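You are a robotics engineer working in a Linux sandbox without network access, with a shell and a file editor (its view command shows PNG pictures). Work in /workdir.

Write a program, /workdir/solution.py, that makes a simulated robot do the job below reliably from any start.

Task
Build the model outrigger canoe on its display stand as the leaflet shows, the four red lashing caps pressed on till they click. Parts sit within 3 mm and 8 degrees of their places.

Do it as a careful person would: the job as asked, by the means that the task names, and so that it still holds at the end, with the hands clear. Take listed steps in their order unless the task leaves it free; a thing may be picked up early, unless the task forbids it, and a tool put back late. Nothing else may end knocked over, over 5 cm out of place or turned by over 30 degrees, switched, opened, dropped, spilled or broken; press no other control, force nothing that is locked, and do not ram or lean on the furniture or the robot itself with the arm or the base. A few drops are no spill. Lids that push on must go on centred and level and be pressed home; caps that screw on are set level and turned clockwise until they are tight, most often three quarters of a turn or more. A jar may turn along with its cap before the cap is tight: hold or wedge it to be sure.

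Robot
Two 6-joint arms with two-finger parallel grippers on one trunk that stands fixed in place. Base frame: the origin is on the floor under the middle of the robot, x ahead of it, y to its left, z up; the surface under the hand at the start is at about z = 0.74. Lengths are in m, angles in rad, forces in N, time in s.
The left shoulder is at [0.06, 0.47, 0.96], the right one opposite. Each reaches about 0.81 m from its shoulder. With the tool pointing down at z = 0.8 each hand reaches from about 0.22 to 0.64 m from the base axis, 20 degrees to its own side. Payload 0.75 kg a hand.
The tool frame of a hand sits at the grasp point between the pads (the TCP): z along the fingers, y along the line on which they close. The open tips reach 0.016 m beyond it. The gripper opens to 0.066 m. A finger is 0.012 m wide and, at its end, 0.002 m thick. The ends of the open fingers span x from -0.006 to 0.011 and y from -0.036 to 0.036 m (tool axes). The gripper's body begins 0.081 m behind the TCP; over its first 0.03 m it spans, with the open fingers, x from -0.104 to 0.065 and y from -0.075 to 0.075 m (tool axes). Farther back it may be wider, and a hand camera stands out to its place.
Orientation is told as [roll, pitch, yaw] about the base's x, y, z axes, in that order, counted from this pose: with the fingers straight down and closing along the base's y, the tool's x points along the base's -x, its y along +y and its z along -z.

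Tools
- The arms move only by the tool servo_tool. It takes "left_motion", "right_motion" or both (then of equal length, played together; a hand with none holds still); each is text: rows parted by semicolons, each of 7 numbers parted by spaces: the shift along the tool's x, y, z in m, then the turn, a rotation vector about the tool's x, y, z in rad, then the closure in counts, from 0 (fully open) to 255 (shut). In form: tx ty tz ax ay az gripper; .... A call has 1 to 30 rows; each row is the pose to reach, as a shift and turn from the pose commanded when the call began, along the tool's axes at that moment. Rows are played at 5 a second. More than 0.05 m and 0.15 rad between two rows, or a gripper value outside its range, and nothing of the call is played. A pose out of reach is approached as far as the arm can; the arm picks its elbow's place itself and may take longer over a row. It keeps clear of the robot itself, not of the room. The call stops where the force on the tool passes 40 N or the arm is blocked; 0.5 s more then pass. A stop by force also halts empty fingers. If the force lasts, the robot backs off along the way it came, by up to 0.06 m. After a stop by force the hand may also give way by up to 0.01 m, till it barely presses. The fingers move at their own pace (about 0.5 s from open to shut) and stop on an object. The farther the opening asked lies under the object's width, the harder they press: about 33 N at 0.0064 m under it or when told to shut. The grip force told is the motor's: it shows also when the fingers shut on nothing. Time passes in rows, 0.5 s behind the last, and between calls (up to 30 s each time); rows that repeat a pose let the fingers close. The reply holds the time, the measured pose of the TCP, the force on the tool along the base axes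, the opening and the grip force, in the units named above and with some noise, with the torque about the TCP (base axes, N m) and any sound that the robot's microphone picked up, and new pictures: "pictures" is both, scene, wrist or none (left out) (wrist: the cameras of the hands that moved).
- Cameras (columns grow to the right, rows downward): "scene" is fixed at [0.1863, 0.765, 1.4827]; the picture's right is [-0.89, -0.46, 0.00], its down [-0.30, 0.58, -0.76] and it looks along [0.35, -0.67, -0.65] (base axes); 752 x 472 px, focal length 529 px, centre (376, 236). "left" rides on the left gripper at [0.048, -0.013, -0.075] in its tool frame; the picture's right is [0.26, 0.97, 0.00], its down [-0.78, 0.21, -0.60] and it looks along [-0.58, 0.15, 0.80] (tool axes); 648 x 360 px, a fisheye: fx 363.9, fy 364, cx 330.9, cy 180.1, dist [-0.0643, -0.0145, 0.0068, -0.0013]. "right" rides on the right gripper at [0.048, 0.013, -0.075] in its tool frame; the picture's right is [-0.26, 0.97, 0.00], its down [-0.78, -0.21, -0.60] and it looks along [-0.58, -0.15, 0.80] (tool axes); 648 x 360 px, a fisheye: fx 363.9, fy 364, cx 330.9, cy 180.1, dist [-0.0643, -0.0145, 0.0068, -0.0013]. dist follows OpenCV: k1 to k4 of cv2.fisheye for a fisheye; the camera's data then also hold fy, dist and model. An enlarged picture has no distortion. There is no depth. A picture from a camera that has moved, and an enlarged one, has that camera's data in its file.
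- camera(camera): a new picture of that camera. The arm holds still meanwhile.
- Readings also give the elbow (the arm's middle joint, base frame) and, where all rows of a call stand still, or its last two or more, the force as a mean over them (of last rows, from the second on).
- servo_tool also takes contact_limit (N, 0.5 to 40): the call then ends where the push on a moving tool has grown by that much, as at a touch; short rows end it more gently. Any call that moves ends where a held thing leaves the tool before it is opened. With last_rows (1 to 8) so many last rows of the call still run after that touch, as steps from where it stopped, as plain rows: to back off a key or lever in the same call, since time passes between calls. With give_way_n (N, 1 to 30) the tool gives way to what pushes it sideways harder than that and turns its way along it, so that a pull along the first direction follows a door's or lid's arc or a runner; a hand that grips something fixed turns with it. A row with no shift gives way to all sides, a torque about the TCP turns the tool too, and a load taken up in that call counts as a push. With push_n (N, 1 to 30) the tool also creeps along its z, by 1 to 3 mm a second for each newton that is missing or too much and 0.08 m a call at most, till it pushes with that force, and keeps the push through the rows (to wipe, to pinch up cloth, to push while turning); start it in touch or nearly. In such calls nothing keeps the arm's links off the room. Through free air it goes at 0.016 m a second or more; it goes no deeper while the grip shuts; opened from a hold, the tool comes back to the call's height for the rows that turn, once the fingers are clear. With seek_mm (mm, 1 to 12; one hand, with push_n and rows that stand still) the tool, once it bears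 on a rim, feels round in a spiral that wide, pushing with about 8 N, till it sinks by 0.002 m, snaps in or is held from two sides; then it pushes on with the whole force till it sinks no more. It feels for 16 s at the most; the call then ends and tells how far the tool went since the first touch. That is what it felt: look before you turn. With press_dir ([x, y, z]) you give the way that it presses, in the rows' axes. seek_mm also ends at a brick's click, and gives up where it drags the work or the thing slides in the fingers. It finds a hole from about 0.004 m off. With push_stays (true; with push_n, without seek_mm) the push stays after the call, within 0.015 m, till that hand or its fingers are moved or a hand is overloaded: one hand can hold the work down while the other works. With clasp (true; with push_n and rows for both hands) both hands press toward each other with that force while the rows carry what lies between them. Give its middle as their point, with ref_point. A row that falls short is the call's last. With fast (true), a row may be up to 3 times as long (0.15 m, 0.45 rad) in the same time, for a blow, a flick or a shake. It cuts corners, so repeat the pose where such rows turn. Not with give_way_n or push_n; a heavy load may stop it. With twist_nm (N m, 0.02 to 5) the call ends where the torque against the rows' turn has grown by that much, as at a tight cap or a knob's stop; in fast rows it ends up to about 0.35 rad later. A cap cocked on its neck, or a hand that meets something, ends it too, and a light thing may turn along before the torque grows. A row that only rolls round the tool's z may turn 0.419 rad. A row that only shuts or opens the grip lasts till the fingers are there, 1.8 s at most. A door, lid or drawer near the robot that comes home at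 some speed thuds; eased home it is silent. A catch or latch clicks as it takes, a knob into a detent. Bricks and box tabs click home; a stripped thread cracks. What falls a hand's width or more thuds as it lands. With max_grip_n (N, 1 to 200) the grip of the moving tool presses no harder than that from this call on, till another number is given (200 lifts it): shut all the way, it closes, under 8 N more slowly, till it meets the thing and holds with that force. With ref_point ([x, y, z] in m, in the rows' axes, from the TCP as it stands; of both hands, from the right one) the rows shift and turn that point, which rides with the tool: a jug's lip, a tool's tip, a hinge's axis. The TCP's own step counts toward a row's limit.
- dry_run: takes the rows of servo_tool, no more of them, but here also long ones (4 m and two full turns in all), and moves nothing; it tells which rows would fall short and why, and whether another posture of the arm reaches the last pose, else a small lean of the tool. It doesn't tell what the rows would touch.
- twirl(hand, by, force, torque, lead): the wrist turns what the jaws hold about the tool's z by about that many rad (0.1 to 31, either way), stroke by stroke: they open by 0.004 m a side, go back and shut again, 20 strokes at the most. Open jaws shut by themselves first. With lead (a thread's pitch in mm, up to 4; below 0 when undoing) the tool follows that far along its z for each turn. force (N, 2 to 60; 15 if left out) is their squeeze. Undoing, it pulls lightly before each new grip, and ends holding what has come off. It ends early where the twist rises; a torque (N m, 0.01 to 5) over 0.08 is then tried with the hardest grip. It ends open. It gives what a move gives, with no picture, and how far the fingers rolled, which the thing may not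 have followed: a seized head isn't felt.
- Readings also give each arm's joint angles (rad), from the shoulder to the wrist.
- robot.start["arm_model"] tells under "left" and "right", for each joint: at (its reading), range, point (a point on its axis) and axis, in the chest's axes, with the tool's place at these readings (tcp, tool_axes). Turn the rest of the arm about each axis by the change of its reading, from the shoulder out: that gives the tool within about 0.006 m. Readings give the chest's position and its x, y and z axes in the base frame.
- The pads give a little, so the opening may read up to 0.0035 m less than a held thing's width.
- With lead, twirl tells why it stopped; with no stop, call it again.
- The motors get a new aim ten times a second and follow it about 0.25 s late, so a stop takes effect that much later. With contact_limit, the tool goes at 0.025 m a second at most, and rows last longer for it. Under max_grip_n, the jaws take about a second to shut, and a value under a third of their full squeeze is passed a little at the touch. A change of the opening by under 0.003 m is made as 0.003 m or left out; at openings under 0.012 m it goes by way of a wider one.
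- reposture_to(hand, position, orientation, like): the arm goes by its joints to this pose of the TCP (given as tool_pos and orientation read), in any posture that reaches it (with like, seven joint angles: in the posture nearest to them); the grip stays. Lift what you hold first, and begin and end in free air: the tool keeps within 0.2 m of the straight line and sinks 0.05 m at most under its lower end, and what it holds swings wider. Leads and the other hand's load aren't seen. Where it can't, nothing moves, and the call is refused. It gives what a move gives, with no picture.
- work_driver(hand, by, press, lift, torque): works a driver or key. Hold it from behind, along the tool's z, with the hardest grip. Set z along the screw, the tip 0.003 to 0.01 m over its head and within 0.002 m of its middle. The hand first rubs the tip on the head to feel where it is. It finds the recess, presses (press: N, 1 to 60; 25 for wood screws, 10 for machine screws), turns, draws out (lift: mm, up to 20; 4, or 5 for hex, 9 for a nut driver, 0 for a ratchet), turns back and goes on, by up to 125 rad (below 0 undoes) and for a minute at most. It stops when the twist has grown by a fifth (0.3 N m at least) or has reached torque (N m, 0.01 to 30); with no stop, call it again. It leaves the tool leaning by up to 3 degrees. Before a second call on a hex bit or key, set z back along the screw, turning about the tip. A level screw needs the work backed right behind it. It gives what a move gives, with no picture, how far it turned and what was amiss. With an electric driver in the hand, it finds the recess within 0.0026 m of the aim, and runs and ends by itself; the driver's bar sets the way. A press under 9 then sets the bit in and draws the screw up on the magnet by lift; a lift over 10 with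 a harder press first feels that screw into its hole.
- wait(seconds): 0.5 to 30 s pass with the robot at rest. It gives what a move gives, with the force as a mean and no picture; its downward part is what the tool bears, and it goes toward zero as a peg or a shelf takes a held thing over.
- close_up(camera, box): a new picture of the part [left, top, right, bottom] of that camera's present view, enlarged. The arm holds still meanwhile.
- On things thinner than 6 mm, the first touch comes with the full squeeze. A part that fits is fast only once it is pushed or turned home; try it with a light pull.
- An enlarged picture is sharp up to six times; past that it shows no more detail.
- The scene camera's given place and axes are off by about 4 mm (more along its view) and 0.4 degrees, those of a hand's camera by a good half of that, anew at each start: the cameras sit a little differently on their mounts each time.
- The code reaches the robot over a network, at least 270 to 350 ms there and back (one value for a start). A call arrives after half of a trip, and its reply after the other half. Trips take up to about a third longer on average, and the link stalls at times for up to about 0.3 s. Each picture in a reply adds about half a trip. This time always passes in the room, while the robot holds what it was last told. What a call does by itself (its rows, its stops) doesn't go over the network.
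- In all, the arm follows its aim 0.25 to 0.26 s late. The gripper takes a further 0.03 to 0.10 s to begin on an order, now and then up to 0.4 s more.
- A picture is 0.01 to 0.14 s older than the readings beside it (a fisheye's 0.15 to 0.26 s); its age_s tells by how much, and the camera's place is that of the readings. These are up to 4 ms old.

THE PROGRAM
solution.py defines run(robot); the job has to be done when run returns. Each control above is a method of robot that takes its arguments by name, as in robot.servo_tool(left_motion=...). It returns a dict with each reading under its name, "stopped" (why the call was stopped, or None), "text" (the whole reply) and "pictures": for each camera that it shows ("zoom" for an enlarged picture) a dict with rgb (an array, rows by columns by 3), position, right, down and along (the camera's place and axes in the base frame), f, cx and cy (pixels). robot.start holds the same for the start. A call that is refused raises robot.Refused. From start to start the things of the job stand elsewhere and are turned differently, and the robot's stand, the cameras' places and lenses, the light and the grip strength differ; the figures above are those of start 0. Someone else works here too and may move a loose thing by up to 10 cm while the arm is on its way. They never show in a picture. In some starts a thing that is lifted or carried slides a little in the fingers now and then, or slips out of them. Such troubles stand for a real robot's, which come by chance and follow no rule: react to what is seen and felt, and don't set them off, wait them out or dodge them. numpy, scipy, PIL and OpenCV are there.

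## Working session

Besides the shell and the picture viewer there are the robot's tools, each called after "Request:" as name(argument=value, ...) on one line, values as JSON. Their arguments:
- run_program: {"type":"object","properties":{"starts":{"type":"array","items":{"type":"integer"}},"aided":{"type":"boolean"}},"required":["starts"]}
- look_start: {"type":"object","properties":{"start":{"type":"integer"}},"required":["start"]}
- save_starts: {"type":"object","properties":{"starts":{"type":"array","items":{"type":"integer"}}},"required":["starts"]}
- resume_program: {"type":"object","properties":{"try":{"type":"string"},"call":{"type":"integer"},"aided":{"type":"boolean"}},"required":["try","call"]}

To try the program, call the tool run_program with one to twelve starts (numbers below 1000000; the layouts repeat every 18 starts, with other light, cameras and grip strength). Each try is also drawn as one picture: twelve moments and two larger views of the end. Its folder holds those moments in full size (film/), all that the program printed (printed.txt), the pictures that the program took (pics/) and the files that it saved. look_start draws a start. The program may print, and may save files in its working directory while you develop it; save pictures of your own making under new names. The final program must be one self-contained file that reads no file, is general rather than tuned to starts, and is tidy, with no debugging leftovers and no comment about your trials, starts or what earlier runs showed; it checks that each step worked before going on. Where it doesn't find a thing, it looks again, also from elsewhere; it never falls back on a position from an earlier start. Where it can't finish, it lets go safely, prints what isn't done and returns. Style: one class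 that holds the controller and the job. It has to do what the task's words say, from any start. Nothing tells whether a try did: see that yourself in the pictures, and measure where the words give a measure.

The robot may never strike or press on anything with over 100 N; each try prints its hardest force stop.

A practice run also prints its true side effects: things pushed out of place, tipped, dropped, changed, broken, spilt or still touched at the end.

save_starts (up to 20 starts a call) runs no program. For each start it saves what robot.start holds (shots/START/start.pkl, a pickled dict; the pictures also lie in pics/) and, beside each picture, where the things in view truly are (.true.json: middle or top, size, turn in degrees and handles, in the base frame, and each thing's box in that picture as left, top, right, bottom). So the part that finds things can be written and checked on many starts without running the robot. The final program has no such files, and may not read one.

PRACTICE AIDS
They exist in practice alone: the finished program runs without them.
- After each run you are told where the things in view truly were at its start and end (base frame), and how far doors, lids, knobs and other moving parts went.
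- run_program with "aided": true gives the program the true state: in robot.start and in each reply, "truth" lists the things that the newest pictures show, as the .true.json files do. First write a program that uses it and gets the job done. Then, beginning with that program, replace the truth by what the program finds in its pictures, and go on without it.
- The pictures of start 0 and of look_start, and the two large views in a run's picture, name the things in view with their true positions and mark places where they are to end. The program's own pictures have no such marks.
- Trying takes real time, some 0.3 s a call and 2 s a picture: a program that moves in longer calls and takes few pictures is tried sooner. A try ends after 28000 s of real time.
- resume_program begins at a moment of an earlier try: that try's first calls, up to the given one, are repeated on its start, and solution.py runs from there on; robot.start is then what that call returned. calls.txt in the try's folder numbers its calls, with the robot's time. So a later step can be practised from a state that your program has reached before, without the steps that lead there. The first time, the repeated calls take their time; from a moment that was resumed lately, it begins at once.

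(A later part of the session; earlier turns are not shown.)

View /workdir/v/a.png

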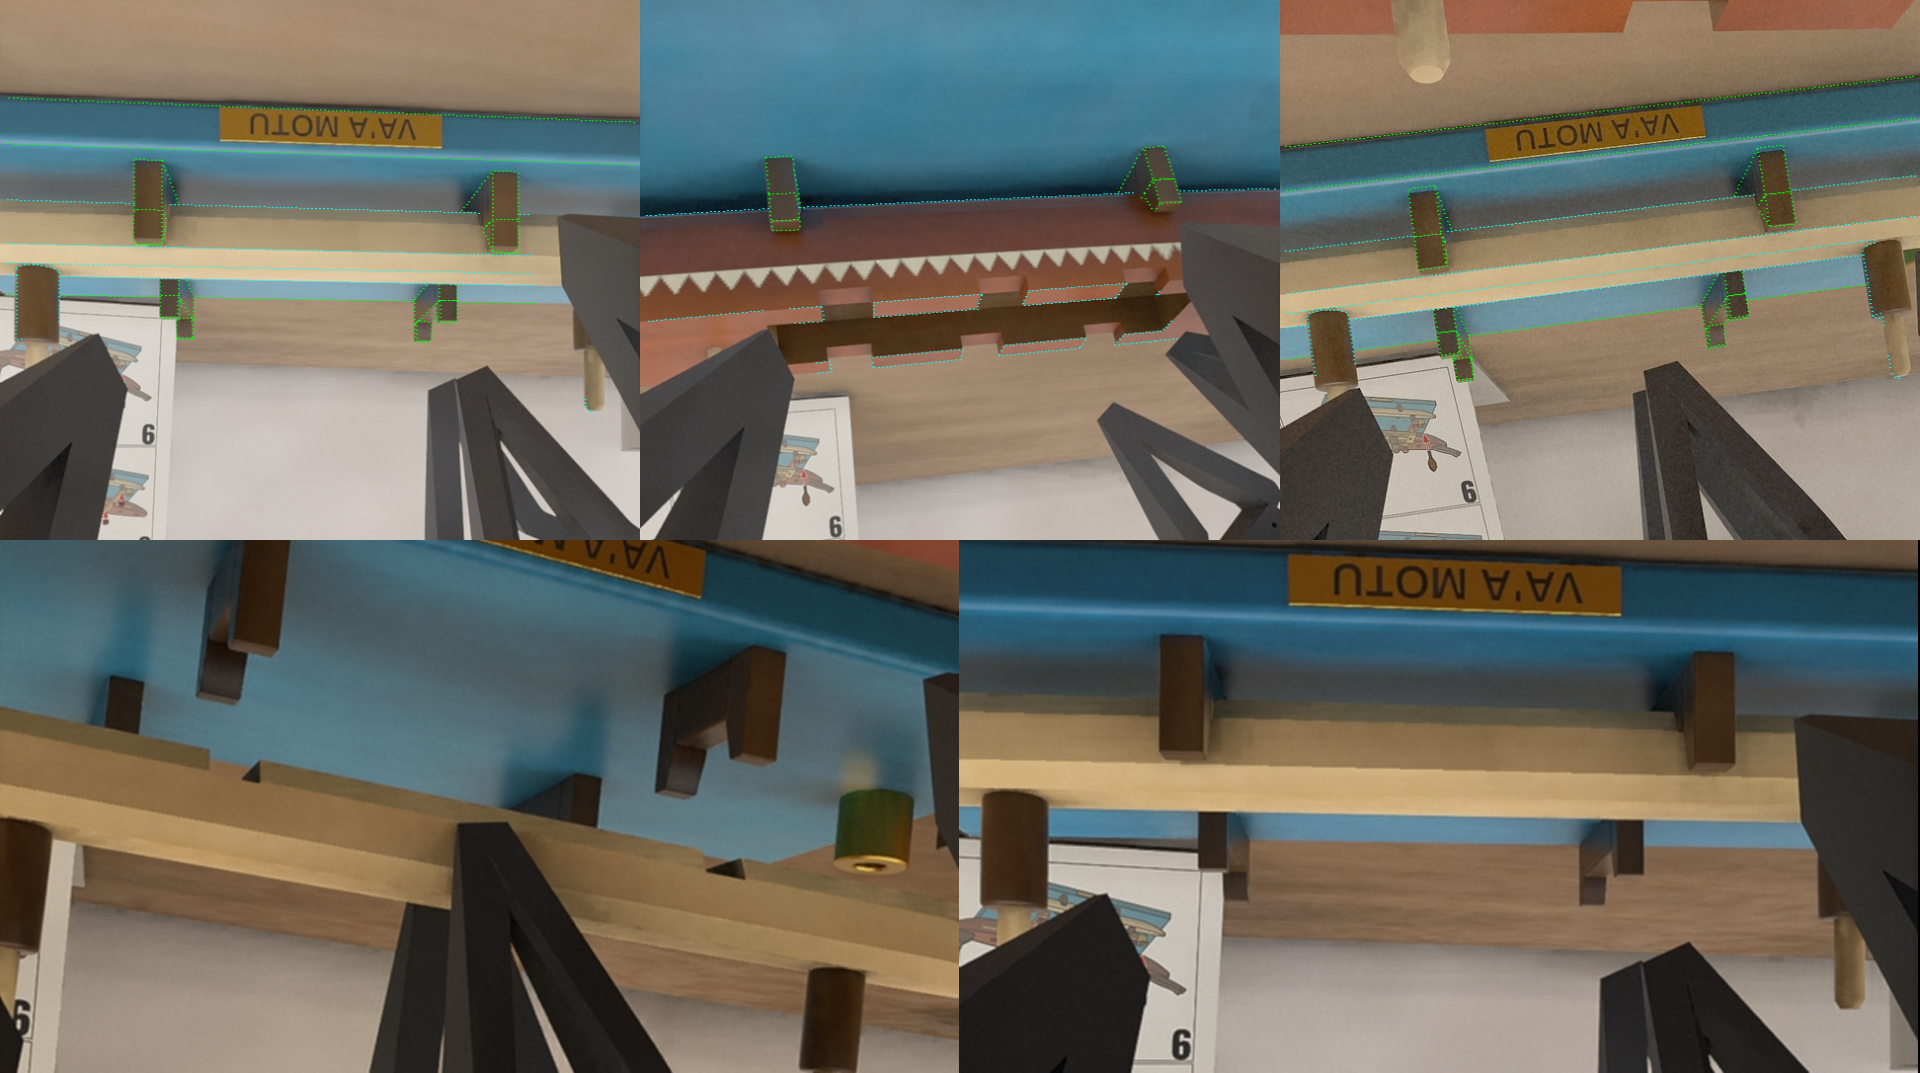

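```bash
cd /workdir; wc -l src/*.py; ls dev runs | head -120
```

```text
    70 src/body.py
   440 src/core.py
   270 src/fit.py
   127 src/forms.py
   142 src/geo.py
   442 src/hands.py
   180 src/job.py
   112 src/kit.py
   162 src/seek.py
   142 src/shapes.py
   267 src/sight.py
  2354 total
dev:
__pycache__
aid.py
b.pkl
devkit.py
draw.py
exp1.py
exp2.py
exp3.py
exp4.py
exp5.py
exp6.py
f1.py
mock.py
o
old
param.py
peek.py
plot.py
refit.py
shapes0.py
shapes1.py
shapes2.py
sheet.py
survey.py
t1.py
t10.py
t11.py
t12.py
t13.py
t2.py
t20.py
t3.py
t4.py
t5.py
t6.py
t7.py
t8.py
t9.py
tools.py
top.py
u1.py
u10.py
u2.py
u3.py
u4.py
u5.py
u6.py
u7.py
u8.py
u9.py

runs:
002_start1
003_start15
004_start0
005_start2
006_start4
006_start6
007_start2
007_start7
008_start4
008_start9
009_start4
009_start9
010_start4
010_start9
011_start4
012_start4
013_start4
014_start4
015_start4
016_start4
017_start4
018_start4
019_start4
020_start4
021_start4
022_start4
023_start4
024_start4
025_start4
026_start4
027_start4
028_start4
029_start4
030_start4
031_start4
032_start4
033_start4
034_start0
034_start13
034_start15
034_start5
035_start1
035_start11
035_start13
035_start15
035_start16
035_start5
036_start0
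036_start10
036_start12
036_start4
```

```bash
cd /workdir; cat src/body.py src/core.py
```

```text
from sight import *

# ------------------------------------------------------------------ the gripper

FINGERS = {side: finger_shape(side) for side in (-1, 1)}
PAD = np.array([3.5, 0, 11]) * MM
WIDEST = 0.066
CLOSURES = ([0, 0.0099, 0.019, 0.035, 0.05, WIDEST], [255, 220, 180, 120, 60, 0])
STIFFNESS = np.array([43, 265, 227, 10.4, 37, 10.4])
WOBBLE = np.array([1.5, 2, 2, 3, 3, 3]) * 1e-3
# Friction leaves each joint this far from its aim (rad), after turning backward and forward.
LAG = np.array([[3.8, 52, 11.5, 2.6, 4.7, 4.5], [-3.1, 2.5, -1, -3.6, -5.2, -3.2]]) * 1e-3
# A joint that moves at all ends up about this far from where it should.
JITTER = np.array([1.3, 2.5, 2.5, 2.2, 2.8, 2.5]) * 1e-3


def gripper_body(hand):
    """The rail, wrist, motor and camera."""
    y = -13 * SIDE[hand]
    return [box(-23, 23, -79, 79, -109, -74), box(-37, 32, -34, 34, -225, -100), box(-110, -37, -26, 26, -149, -97), box(23, 69, y - 15, y + 15, -99, -72)]


JAWS = [*[loft([oblong(-2, 9, 0, s * 2, 16), oblong(-32, 32, s * 5, s * 28, -62)]) for s in (-1, 1)],
        *[box(-32, 32, s * 5, s * 28, -80, -62) for s in (-1, 1)]]
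BODY = {hand: shape(*gripper_body(hand)) for hand in HANDS}
GRIPPER = {hand: shape(*JAWS, *gripper_body(hand)) for hand in HANDS}
GRIPPER_SIDES = np.array([-1, 1, -1, 1, 0, 0, 0, 0])
GRIPPER_SLACK = np.array([0, 0, 2, 2, 4, 4, 4, 3]) * MM
LIMBS = {1: shape(box(-30, 85, -55, 55, -30, 325)), 2: shape(box(-28, 28, -42, 42, -25, 300))}


def gripper_gap(hand, points, opening):
    """The least gap between the gripper and points in the tool's frame."""
    near = points[(np.abs(points - [-0.02, 0, -0.1]) < [0.125, 0.115, 0.155]).all(1)]
    if not len(near):
        return 0.03
    planes = GRIPPER[hand].planes[:, :6]
    reach = planes[..., 3] - planes[..., 1] * GRIPPER_SIDES[:, None] * opening / 2 - GRIPPER_SLACK[:, None]
    return (planes[..., :3].reshape(-1, 3) @ near.T + reach.reshape(-1, 1)).reshape(-1, 6, len(near)).max(1).min()


def gripper_points(hand, opening, step=1):
    """Points on the gripper's surface, in the tool's frame."""
    return np.concatenate([BODY[hand].skin[::6 * step**2], *[form.skin[::step] + Y * side * opening / 2 for side, form in FINGERS.items()]])


def tip_height(T, opening):
    """How high the lowest corner of the fingertips is."""
    x, y, z, height = np.moveaxis(T[..., 2, :], -1, 0)
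    return height + z * 0.016 + np.minimum(x * -0.002, x * 0.009) - np.abs(y) * (opening / 2 + 0.002)


def body_height(hand, T):
    return (T[..., 2, :3] @ BODY[hand].corners.T).min(-1) + T[..., 2, 3]


def spread_for(width):
    """The opening with which the fingers go around something of this width."""
    return np.minimum(WIDEST, width + 13 * MM)


def raised(T, width):
    """A grasp's pose, moved up a little where the fingertips would touch the table."""
    return shifted(T, np.clip(TABLE + 1.5 * MM - tip_height(T, spread_for(width)), 0, 5 * MM)[..., None] * Z)


def skewed(T, width, askew):
    """A grasp's pose turned about the vertical, and the width it has to span: the fingers turn the part as they close."""
    R, pad = rotation(Z * askew), T[..., :3, :3] @ PAD + T[..., :3, 3]
    return shifted(frame(R) @ T, pad - pad @ R.T), width / math.cos(askew) + 0.022 * abs(math.tan(askew))
from kit import *

# The shares of an outline that a picture has to bear out.
POOR, FAIR = 0.38, 0.5
WALL = 0.76


class Setback(Exception):
    """A step did not go as planned."""


class Core:
    def __init__(self, robot):
        self.robot, self.reading = robot, robot.start
        self.covariance, self.things, self.arms, self.nodes = np.zeros((0, 0)), [], {}, []
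        self.random, self.steps = np.random.default_rng(0), leaflet()
        self.scene = self.camera("scene", None, camera_frame(robot.start["pictures"]["scene"]), spread([4, 4, 7], 0.007))
        for hand in HANDS:
            arm = self.arms[hand] = Record(
                hand=hand, base=self.node(None, frame(p=SHOULDER[hand]), spread([5, 5, 2], 0.006)),
                offset=np.zeros(6), offset_at=self.reserve(np.diag([0.02, 0.012, 0.015, 0.05, 0.04, 0.03]) ** 2),
                wobble=np.zeros(6), wobble_at=self.reserve(np.diag(WOBBLE) ** 2),
                aim=None, closure=0, lag=LAG.copy(), seen_from=self.joints(hand), load=None, grasp=None, held_at=0)
            mount = inverse(self.read_tool(hand)) @ camera_frame(robot.start["pictures"][hand])
            arm.camera = self.camera(hand, arm, mount, spread([1.8, 1.8, 2.8], 0.004))

    # -------------------------------------------------------------- where things are
    # One Kalman filter holds the errors of the arms and cameras and the pose of every thing.

    def reserve(self, covariance):
        first = len(self.covariance)
        self.covariance = np.pad(self.covariance, (0, 6))
        self.covariance[first:, first:] = covariance
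        return slice(first, first + 6)

    def node(self, parent, T, covariance, **fields):
        self.nodes.append(Record(parent=parent, T=T, at=self.reserve(covariance), **fields))
        return self.nodes[-1]

    def camera(self, name, parent, T, covariance):
        picture = self.robot.start["pictures"][name]
        return self.node(parent, T, covariance, name=name, table=None, size=np.array(np.shape(picture["rgb"])[1::-1]),
                         focal=np.array([picture["f"], picture.get("fy", picture["f"])]),
                         centre=np.array([picture["cx"], picture["cy"]]), dist=picture.get("dist") if parent else None)

    def add(self, name, form=None):
        self.things.append(self.node(None, np.eye(4), np.zeros((6, 6)), kind=name, form=form or KINDS[name].form, found=False, fallen=False, blocked=False, step=None))
        return self.things[-1]

    def the(self, name):
        return next(thing for thing in self.things if thing.kind == name)

    def read_tool(self, hand):
        R = Rotation.from_euler("xyz", self.reading[hand + "_orientation"]).as_matrix() @ DOWN
        return frame(R, self.reading[hand + "_tool_pos"])

    def joints(self, hand):
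        return joints_for(hand, self.read_tool(hand))

    def frames(self, hand, q):
        """Where the joints and the tool truly are when the joints read q."""
        arm = self.arms[hand]
        return arm.base.T @ frame(p=-SHOULDER[hand]) @ links(hand, q + arm.offset + arm.wobble)

    def solve(self, hand, T):
        """What the joints read when the tool truly is at T."""
        arm = self.arms[hand]
        return joints_for(hand, shifted(inverse(arm.base.T) @ T, SHOULDER[hand])) - arm.offset - arm.wobble

    def tool(self, hand):
        return self.frames(hand, self.joints(hand))[-1]

    def opening(self, hand):
        return self.reading[hand + "_grip_width"]

    def pose(self, node):
        """The pose in the base frame of an arm's tool, a camera or a thing."""
        if node is None:
            return np.eye(4)
        return self.tool(node.hand) if hasattr(node, "hand") else self.pose(node.parent) @ node.T

    def middle(self, thing):
        return apply(self.pose(thing), thing.form.centre)

    def sensitivity(self, node):
        """The node's twist, in its own frame, per change of the filter's state."""
        J = np.zeros((6, len(self.covariance)))
        if hasattr(node, "hand"):
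            J[:, node.offset_at] = J[:, node.wobble_at] = jacobian(node.hand, self.joints(node.hand) + node.offset)
            J[:, node.base.at] = adjoint(inverse(self.pose(node)) @ node.base.T)
        elif node is not None:
            J = adjoint(inverse(node.T)) @ self.sensitivity(node.parent)
            if node.at:
                J[:, node.at] += np.eye(6)
        return J

    def nudge(self, change):
        for arm in self.arms.values():
            arm.offset, arm.wobble = arm.offset + change[arm.offset_at], arm.wobble + change[arm.wobble_at]
        for node in self.nodes:
            node.T = node.T @ twist(change[node.at])

    def remember(self):
        keys = "T", "parent", "found", "offset", "wobble"
        return [(node, {key: vars(node)[key] for key in keys if key in vars(node)}) for node in (*self.nodes, *self.arms.values())], self.covariance.copy()

    def restore(self, memory):
        for node, values in memory[0]:
            vars(node).update(values)
        self.covariance = memory[1].copy()

    def loosen(self, thing, shift, turn, about=None):
        """Adds doubt about a thing's pose: in mm and rad along the base axes, or the axes of the frame about."""
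        A = adjoint(inverse(self.pose(thing)) @ (frame(p=self.middle(thing)) if about is None else about))
        self.covariance[thing.at, thing.at] += A @ spread(shift, turn) @ A.T

    def put(self, thing, parent, T):
        """Sets a thing's pose on its parent, forgetting what was known of it."""
        thing.parent, thing.T, thing.found = parent, T, True
        self.covariance[thing.at] = self.covariance[:, thing.at] = 0

    def attach(self, thing, parent):
        """Lets a thing ride on another parent from now on."""
        T = inverse(self.pose(parent)) @ self.pose(thing)
        F = np.eye(len(self.covariance))
        F[thing.at] = self.sensitivity(thing) - adjoint(inverse(T)) @ self.sensitivity(parent)
        thing.parent, thing.T, self.covariance = parent, T, F @ self.covariance @ F.T

    def assume(self, thing, W, shift, turn, host=None):
        """Takes it that a thing is at W, within these mm and rad along the base axes."""
        T = self.pose(thing)
        about = frame(p=self.middle(thing))
        back = inverse(about)
        J = adjoint(back @ T) @ self.sensitivity(thing) - adjoint(back @ self.pose(host)) @ self.sensitivity(host)
        miss, K = untwist(back @ W @ inverse(T) @ about), self.covariance @ J.T
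        weights = np.linalg.inv(J @ K + spread(shift, turn))
        self.nudge(K @ weights @ miss)
        self.covariance = self.covariance - K @ weights @ K.T

    def age(self, arm):
        """The part of the joints' errors that depends on the posture changes as the arm moves."""
        q = self.joints(arm.hand)
        keep, arm.seen_from = math.exp(-0.01 - norm(q - arm.seen_from) / 1.5), q
        arm.wobble = arm.wobble * keep
        self.covariance[arm.wobble_at] *= keep
        self.covariance[:, arm.wobble_at] *= keep
        self.covariance[arm.wobble_at, arm.wobble_at] += np.diag(WOBBLE) ** 2 * (1 - keep**2)

    # -------------------------------------------------------------- seeing

    def photograph(self, camera, points, margin=0.008):
        """An enlarged picture around these points."""
        for arm in self.arms.values():
            self.age(arm)
        local = apply(inverse(self.pose(camera)), np.atleast_2d(points))
        off = np.minimum(np.arccos(unit(local)[:, 2]), 1.1)
        bent = np.tan(off) if camera.dist is None else off * np.polyval([*camera.dist[::-1], 1], off**2)
        pixels = unit(local[:, :2]) * bent[:, None] * camera.focal + camera.centre
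        middle = np.clip((pixels.min(0) + pixels.max(0)) / 2, 12, camera.size - 12)
        halves = np.abs(pixels - middle).max(0) + margin * camera.focal / norm(local, axis=1).min()
        if camera.dist is None:
            halves = camera.size * np.clip((halves / camera.size).max(), 0.06, 0.5)
            middle = np.clip(middle, halves, camera.size - halves)
        else:
            half = np.clip(halves.max(), 36, 250)
            middle[0] = np.clip(middle[0], half, camera.size[0] - half)
            halves = np.minimum(half, np.minimum(middle, camera.size - middle))
        reply = self.robot.close_up(camera=camera.name, box=[int(round(x)) for x in (*(middle - halves), *(middle + halves))])
        view = make_view(reply["pictures"]["zoom"])
        view.camera, view.table = camera, camera.table
        return view

    def fingers(self, arm):
        """The two fingers, as things that ride on the arm."""
        return [Record(kind=None, form=form, parent=arm, T=frame(p=Y * side * self.opening(arm.hand) / 2), at=None) for side, form in FINGERS.items()]

    def bodies(self, eye):
        """All that can stand in the way of a camera: the thing, its shape, its pose and a margin."""
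        found = [(thing, thing.form, self.pose(thing), 0.0) for thing in self.things if thing.found]
        for hand, arm in self.arms.items():
            frames = self.frames(hand, self.joints(hand))
            found += [("finger", finger.form, frames[-1] @ finger.T, 0.8 * MM) for finger in self.fingers(arm)]
            if eye is not arm.camera:
                found += [("arm", BODY[hand], frames[-1], 0.0), *[("arm", form, frames[i], 0.0) for i, form in LIMBS.items()]]
        return found

    def covers(self, view):
        """The bodies in the view, with their poses in the camera's frame."""
        back = inverse(self.pose(view.camera))
        corner = math.atan(norm(np.maximum(np.abs(view.centre), np.abs(view.size - view.centre))) / view.f)
        found = [(thing, form, back @ T, grow) for thing, form, T, grow in self.bodies(view.camera)]
        return [item for item, p in zip(found, [apply(T, form.centre) for _, form, T, _ in found])
                if norm(p) < item[1].radius or math.acos(p[2] / norm(p)) < corner + math.asin(item[1].radius / norm(p))]

    def expose(self, view, ignored=()):
        """Readies a view for a search: its free pixels are those that no known body but the ignored ones fills."""
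        view.back = inverse(self.pose(view.camera))
        view.free = open_pixels(view, [(form, T, grow) for thing, form, T, grow in self.covers(view) if not any(thing is t for t in ignored)])
        return view

    def outlines(self, view, things, count=300):
        back, covers = inverse(self.pose(view.camera)), self.covers(view)
        lines = []
        for thing in things:
            T = back @ self.pose(thing)
            way = unit(apply(T, thing.form.centre))
            near = [(form, W, grow) for other, form, W, grow in covers if other is not thing and (thing.kind or other != "finger")
                    and norm(np.cross(apply(W, form.centre), way)) < form.radius + 1.5 * thing.form.radius]
            lines.append(outline(view, thing.form, T, near, count))
            lines[-1].T = T
        return lines

    def seen_sensitivity(self, view, things, lines):
        camera = self.sensitivity(view.camera)
        return np.vstack([adjoint(line.T) @ self.sensitivity(thing) - camera for thing, line in zip(things, lines)])

    def align(self, view, things):
        """Lays the things' outlines on the view's edges and updates the filter.

        Gives the share of each thing's outline that is matched, or NaN for one that is out of sight.
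        """
        total, size = np.zeros(len(self.covariance)), 6 * len(things)
        blocks = [slice(i, i + 6) for i in range(0, size, 6)]
        for share in (1, 0.08):
            lines = self.outlines(view, things, 150)
            if sum(len(line.points) for line in lines) < 15:
                return np.full(len(things), np.nan)
            J = self.seen_sensitivity(view, things, lines)
            S = J @ self.covariance @ J.T
            motion = np.concatenate([pixel_motion(view, line.points) @ np.eye(size)[block] for line, block in zip(lines, blocks)])
            change = hunt(view, *[np.concatenate([vars(line)[key] for line in lines]) for key in ("pixels", "normals")], motion, S * share)
            if not change.any():
                break
            step = self.covariance @ J.T @ np.linalg.solve(S + 1e-12 * np.eye(size), change)
            self.nudge(step)
            total += step
        for reach, width in ((9, 4), (5, 2.2), (4, 1.4)):
            lines = self.outlines(view, things)
            J = self.seen_sensitivity(view, things, lines)
            S, change, found = J @ self.covariance @ J.T, np.zeros(size), []
            for thing, line, block in zip(things, lines, blocks):
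                A = adjoint(line.T @ frame(p=thing.form.centre))
                doubt = 0.12 if thing.kind else 0.3
                depth = np.r_[apply(line.T, thing.form.centre), 0, 0, 0] * doubt * MM / thing.form.radius
                S[block, block] += A @ spread(doubt, doubt * MM / thing.form.levers) @ A.T + np.outer(depth, depth)
                if len(line.points) > 9:
                    rows = np.einsum("ni,nij->nj", line.normals, pixel_motion(view, line.points))
                    found.append((block, rows, emphasis(line.normals), crossings(view, line.pixels, line.normals, reach), 0.25 * MM * view.f / line.points[:, 2]))
            for _ in range(3):
                information, pull, scores = np.zeros((size, size)), np.zeros(size), np.full(len(things), np.nan)
                for block, rows, shares, (offsets, strengths), blur in found:
                    offset, trust = nearest_crossing(offsets, strengths, rows @ change[block], np.hypot(width, 0.7 * blur)[:, None])
                    weighted = rows.T * trust / (4 + 4 * blur**2)
                    information[block, block], pull[block] = weighted @ rows, weighted @ offset
                    scores[block.start // 6] = trust @ shares
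                gain = np.linalg.inv(np.eye(size) + information @ S)
                weights = gain @ (pull + information @ J @ total)
                change = S @ weights - J @ total
            step = self.covariance @ J.T @ weights - total
            self.nudge(step)
            total += step
        K = self.covariance @ J.T
        self.covariance = self.covariance - K @ gain @ information @ K.T
        self.covariance = (self.covariance + self.covariance.T) / 2
        return scores

    def match(self, view, things):
        """Aligns the things, leaving out those that the view does not bear out."""
        memory, scores, kept = self.remember(), np.full(len(things), np.nan), np.arange(len(things))
        while len(kept):
            scores[kept] = self.align(view, [things[i] for i in kept])
            if not (scores[kept] < POOR).any():
                break
            self.restore(memory)
            kept = kept[scores[kept] >= POOR]
        return scores

    # -------------------------------------------------------------- keeping clear

    def rides_on(self, thing, carrier):
        return thing is carrier or getattr(thing, "parent", None) is not None and self.rides_on(thing.parent, carrier)

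    def cloud(self, without=()):
        """Points on all the things that are neither held nor among or upon those in without."""
        return np.concatenate([np.zeros((0, 3))] + [
            apply(self.pose(thing), thing.form.skin) for thing in self.things
            if thing.found and not any(self.rides_on(thing, carrier) for carrier in (*without, *self.arms.values()))])

    def arm_cloud(self, hand, q, opening, load=None):
        """Points on an arm and on its load (a shape and its pose in the hand)."""
        frames = self.frames(hand, q)
        return np.concatenate([apply(frames[-1], gripper_points(hand, opening)), apply(frames[2], LIMBS[2].skin[::12]),
                               *([apply(frames[-1] @ load[1], load[0].skin)] if load else [])])

    def load(self, hand):
        held = self.arms[hand].load
        return held and (held.form, held.T)

    def obstacles(self, hand, without=()):
        other = OTHER[hand]
        held = self.arms[other].load
        load = None if any(held is thing for thing in without) else self.load(other)
        return np.concatenate([self.cloud(without), self.arm_cloud(other, self.joints(other), self.opening(other), load)])

    def clearance(self, hand, q, points, opening, load=None, floor=TABLE):
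        """The gap between the arm with its load and the points or the table."""
        frames = self.frames(hand, q)
        tool = frames[-1]
        local = (points - tool[:3, 3]) @ tool[:3, :3]
        gap = min(tip_height(tool, opening) + 6 * MM - floor, body_height(hand, tool) - 4 * MM - floor, gripper_gap(hand, local, opening))
        elbow, way = frames[2][:3, 3], frames[2][:3, 2]
        high = points[points[:, 2] > min(frames[4][2, 3], elbow[2]) - 0.08] - elbow
        if len(high):
            gap = min(gap, norm(high - np.clip(high @ way, 0, FOREARM)[:, None] * way, axis=1).min() - 0.038)
        if load:
            form, T = load
            local = apply(inverse(T), local)
            local = local[((local > form.corners.min(0) - 0.03) & (local < form.corners.max(0) + 0.03)).all(1)]
            if len(local):
                gap = min(gap, (form.hull[:, :3] @ local.T + form.hull[:, 3:]).max(0).min())
            corners = apply(tool @ T, form.corners)
            gap = min(gap, corners[:, 2].min() - floor, WALL - corners[:, 0].max())
        return gap

    def route(self, hand, goal, opening):
        """Joint waypoints from where the arm is to the goal, clear of everything."""
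        start, points, load = self.joints(hand), self.obstacles(hand), self.load(hand)
        ends = [(q, self.clearance(hand, q, points, opening, load)) for q in (start, goal)]
        sweep, known = load[0].radius if load else 0, {}

        def length(a, b):
            return norm((a - b) * [0.6, 0.6, 0.45, 0.25 + sweep, 0.25 + sweep, 0.12 + sweep])

        def free(a, b, margin):
            key = a.tobytes(), b.tobytes(), margin
            if key not in known:
                known[key] = all(
                    self.clearance(hand, q, points, opening, load) > min(margin, *[gap - 1.5 * MM + 0.1 * length(q, end) for end, gap in ends])
                    for q in self.random.permutation(np.linspace(a, b, int(length(a, b) / 0.015) + 2)))
            return known[key]

        def exits(q):
            T = self.frames(hand, q)[-1]
            inward = unit((SHOULDER[hand] - T[:3, 3]) * [1, 1, 0])
            ways = [Z * 0.04, -T[:3, 2] * 0.06, Z * 0.1, -T[:3, 2] * 0.13, Z * 0.1 + inward * 0.04, Z * 0.2 + inward * 0.1]
            return [q] + [p for p in (self.solve(hand, shifted(T, way)) for way in ways) if leeway(p) > -0.03]

        scatter = self.random.normal(size=(40, 6)) * [0.3, 0.35, 0.3, 0.2, 0.3, 0.3] * np.linspace(0.4, 1.4, 40)[:, None]
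        middles = [[]] + [[q] for q in (start + goal) / 2 + scatter - [0, 0.3, 0, 0, 0, 0] if leeway(q) > 0]
        paths = [[start, a, *middle, b, goal] for a, b, middle in itertools.product(exits(start), exits(goal), middles)]
        paths.sort(key=lambda path: sum(map(length, path, path[1:])) + 0.1 * len(path))
        for margin in (20 * MM, 8 * MM):
            for path in paths:
                if all(free(a, b, margin) for a, b in zip([path[0], path[-2], *path[1:-2]], [path[1], path[-1], *path[2:-1]])):
                    return [b for a, b in zip(path, path[1:]) if b is not a]
        raise Setback("no free way for the %s hand" % hand)

    # -------------------------------------------------------------- moving

    def lag(self, arm, q, way):
        """How far the joints stay off their aims after turning this way; a joint that is to rest gets the middle."""
        lag = arm.lag * self.lag_scale(q)
        return lag.mean(0) + (lag[1] - lag[0]) / 2 * np.clip(way / 1.2e-3, -1, 1)

    @staticmethod
    def lag_scale(q):
        scale = np.ones((2, 6))
        scale[0, 1] = max(0.3, (UPPER_ARM[0] * math.cos(q[1]) + UPPER_ARM[2] * math.sin(q[1]) + FOREARM * math.sin(q[1] + q[2])) / 0.5)
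        return scale

    def send(self, hand, aims, **options):
        """Plays these aims for the tool, one a row; a stop is a setback."""
        arm, rows = self.arms[hand], []
        for aim in aims:
            last = rows[-1] if rows else arm.aim
            count = int(max(norm(aim[:3, 3] - last[:3, 3]) / 0.048, angle(aim, last) / 0.145)) + 1
            rows += [between(last, aim, i / count) for i in range(1, count + 1)]
        for first in range(0, len(rows), 30):
            back, part = inverse(arm.aim), rows[first:first + 30]
            text = "; ".join(" ".join("%.6f" % x for x in untwist(back @ row)) + " %d" % arm.closure for row in part)
            self.reading = self.robot.servo_tool(**{hand + "_motion": text}, **options)
            arm.aim = part[-1]
            if self.reading["stopped"] or any("out of reach" in key for key in self.reading):
                arm.aim = self.read_tool(hand)
                raise Setback("the %s hand was stopped: %s" % (hand, self.reading["stopped"] or "out of reach"))

    def play(self, hand, path, speed=0.2, learn=True, **options):
        """Runs the arm through joint waypoints, aiming ahead of each joint by its lag."""
        arm, start, aims = self.arms[hand], self.joints(hand), []
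        for a, b in zip([start, *path], path):
            count = int(norm((b - a) * [0.6, 0.5, 0.4, 0.2, 0.2, 0.2]) / (0.2 * speed)) + 1
            aims += [q - self.lag(arm, q, b - a) for q in np.linspace(a, b, count + 1)[0 if count > 1 and not aims else 1:]]
        aims = np.clip(aims, JOINT_RANGE[0] - 0.06, JOINT_RANGE[1] + 0.025)
        self.send(hand, [tool_at(hand, q) for q in aims], **options)
        if learn and len(path) == 1:
            way = path[-1] - start
            self.learn(arm, aims[-1], way * ((np.abs(way) > 5e-3) & (np.abs(way) < 0.15)), 0.15)

    def learn(self, arm, aim, way, gain):
        """Updates the lag of the joints that have just turned toward their aims."""
        q = self.joints(arm.hand)
        behind = (q - aim) / self.lag_scale(q)
        for joint in np.nonzero(way)[0]:
            at = int(way[joint] > 0), joint
            arm.lag[at] += gain * np.clip(behind[at] - arm.lag[at], -0.009, 0.009)

    def inch(self, hand, way, gain=0.3):
        """Turns some joints a little, and leaves all aims where friction holds the joints best."""
        arm, q = self.arms[hand], self.joints(hand)
        aim = q + way - self.lag(arm, q, np.sign(way))
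        self.send(hand, [tool_at(hand, p) for p in (aim, aim, q + way - self.lag(arm, q, 0 * way))])
        self.learn(arm, aim, way, gain)

    def travel(self, hand, T, opening=None, speed=0.25):
        """Goes to T around all that is in the way, setting the fingers to the opening meanwhile."""
        goal = self.solve(hand, T)
        if leeway(goal) < -0.04:
            raise Setback("out of the %s hand's reach" % hand)
        path = self.route(hand, goal, max(opening or 0, self.opening(hand)))
        if opening is not None:
            self.arms[hand].closure = int(np.interp(opening, *CLOSURES))
        self.play(hand, path, speed)

    def slide(self, hand, T, speed=0.06, **options):
        """Moves the tool to T on a straight line."""
        start = self.tool(hand)
        count = int(max(norm(T[:3, 3] - start[:3, 3]) / 0.035, angle(T, start) / 0.2)) + 1
        self.play(hand, [self.solve(hand, between(start, T, i / count)) for i in range(1, count + 1)], speed, **options)

    def grip(self, hand, opening, **options):
        arm = self.arms[hand]
        arm.closure = int(np.interp(opening, *CLOSURES))
        self.send(hand, [arm.aim] * 2, **options)

    def anchor(self, hand, q):
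        """Goes to q by the joints, which also makes the arm's aim known."""
        aim = tool_at(hand, q)
        orientation = Rotation.from_matrix(aim[:3, :3] @ DOWN).as_euler("xyz")
        self.reading = self.robot.reposture_to(hand=hand, position=aim[:3, 3].tolist(), orientation=orientation.tolist())
        self.arms[hand].aim = aim
```

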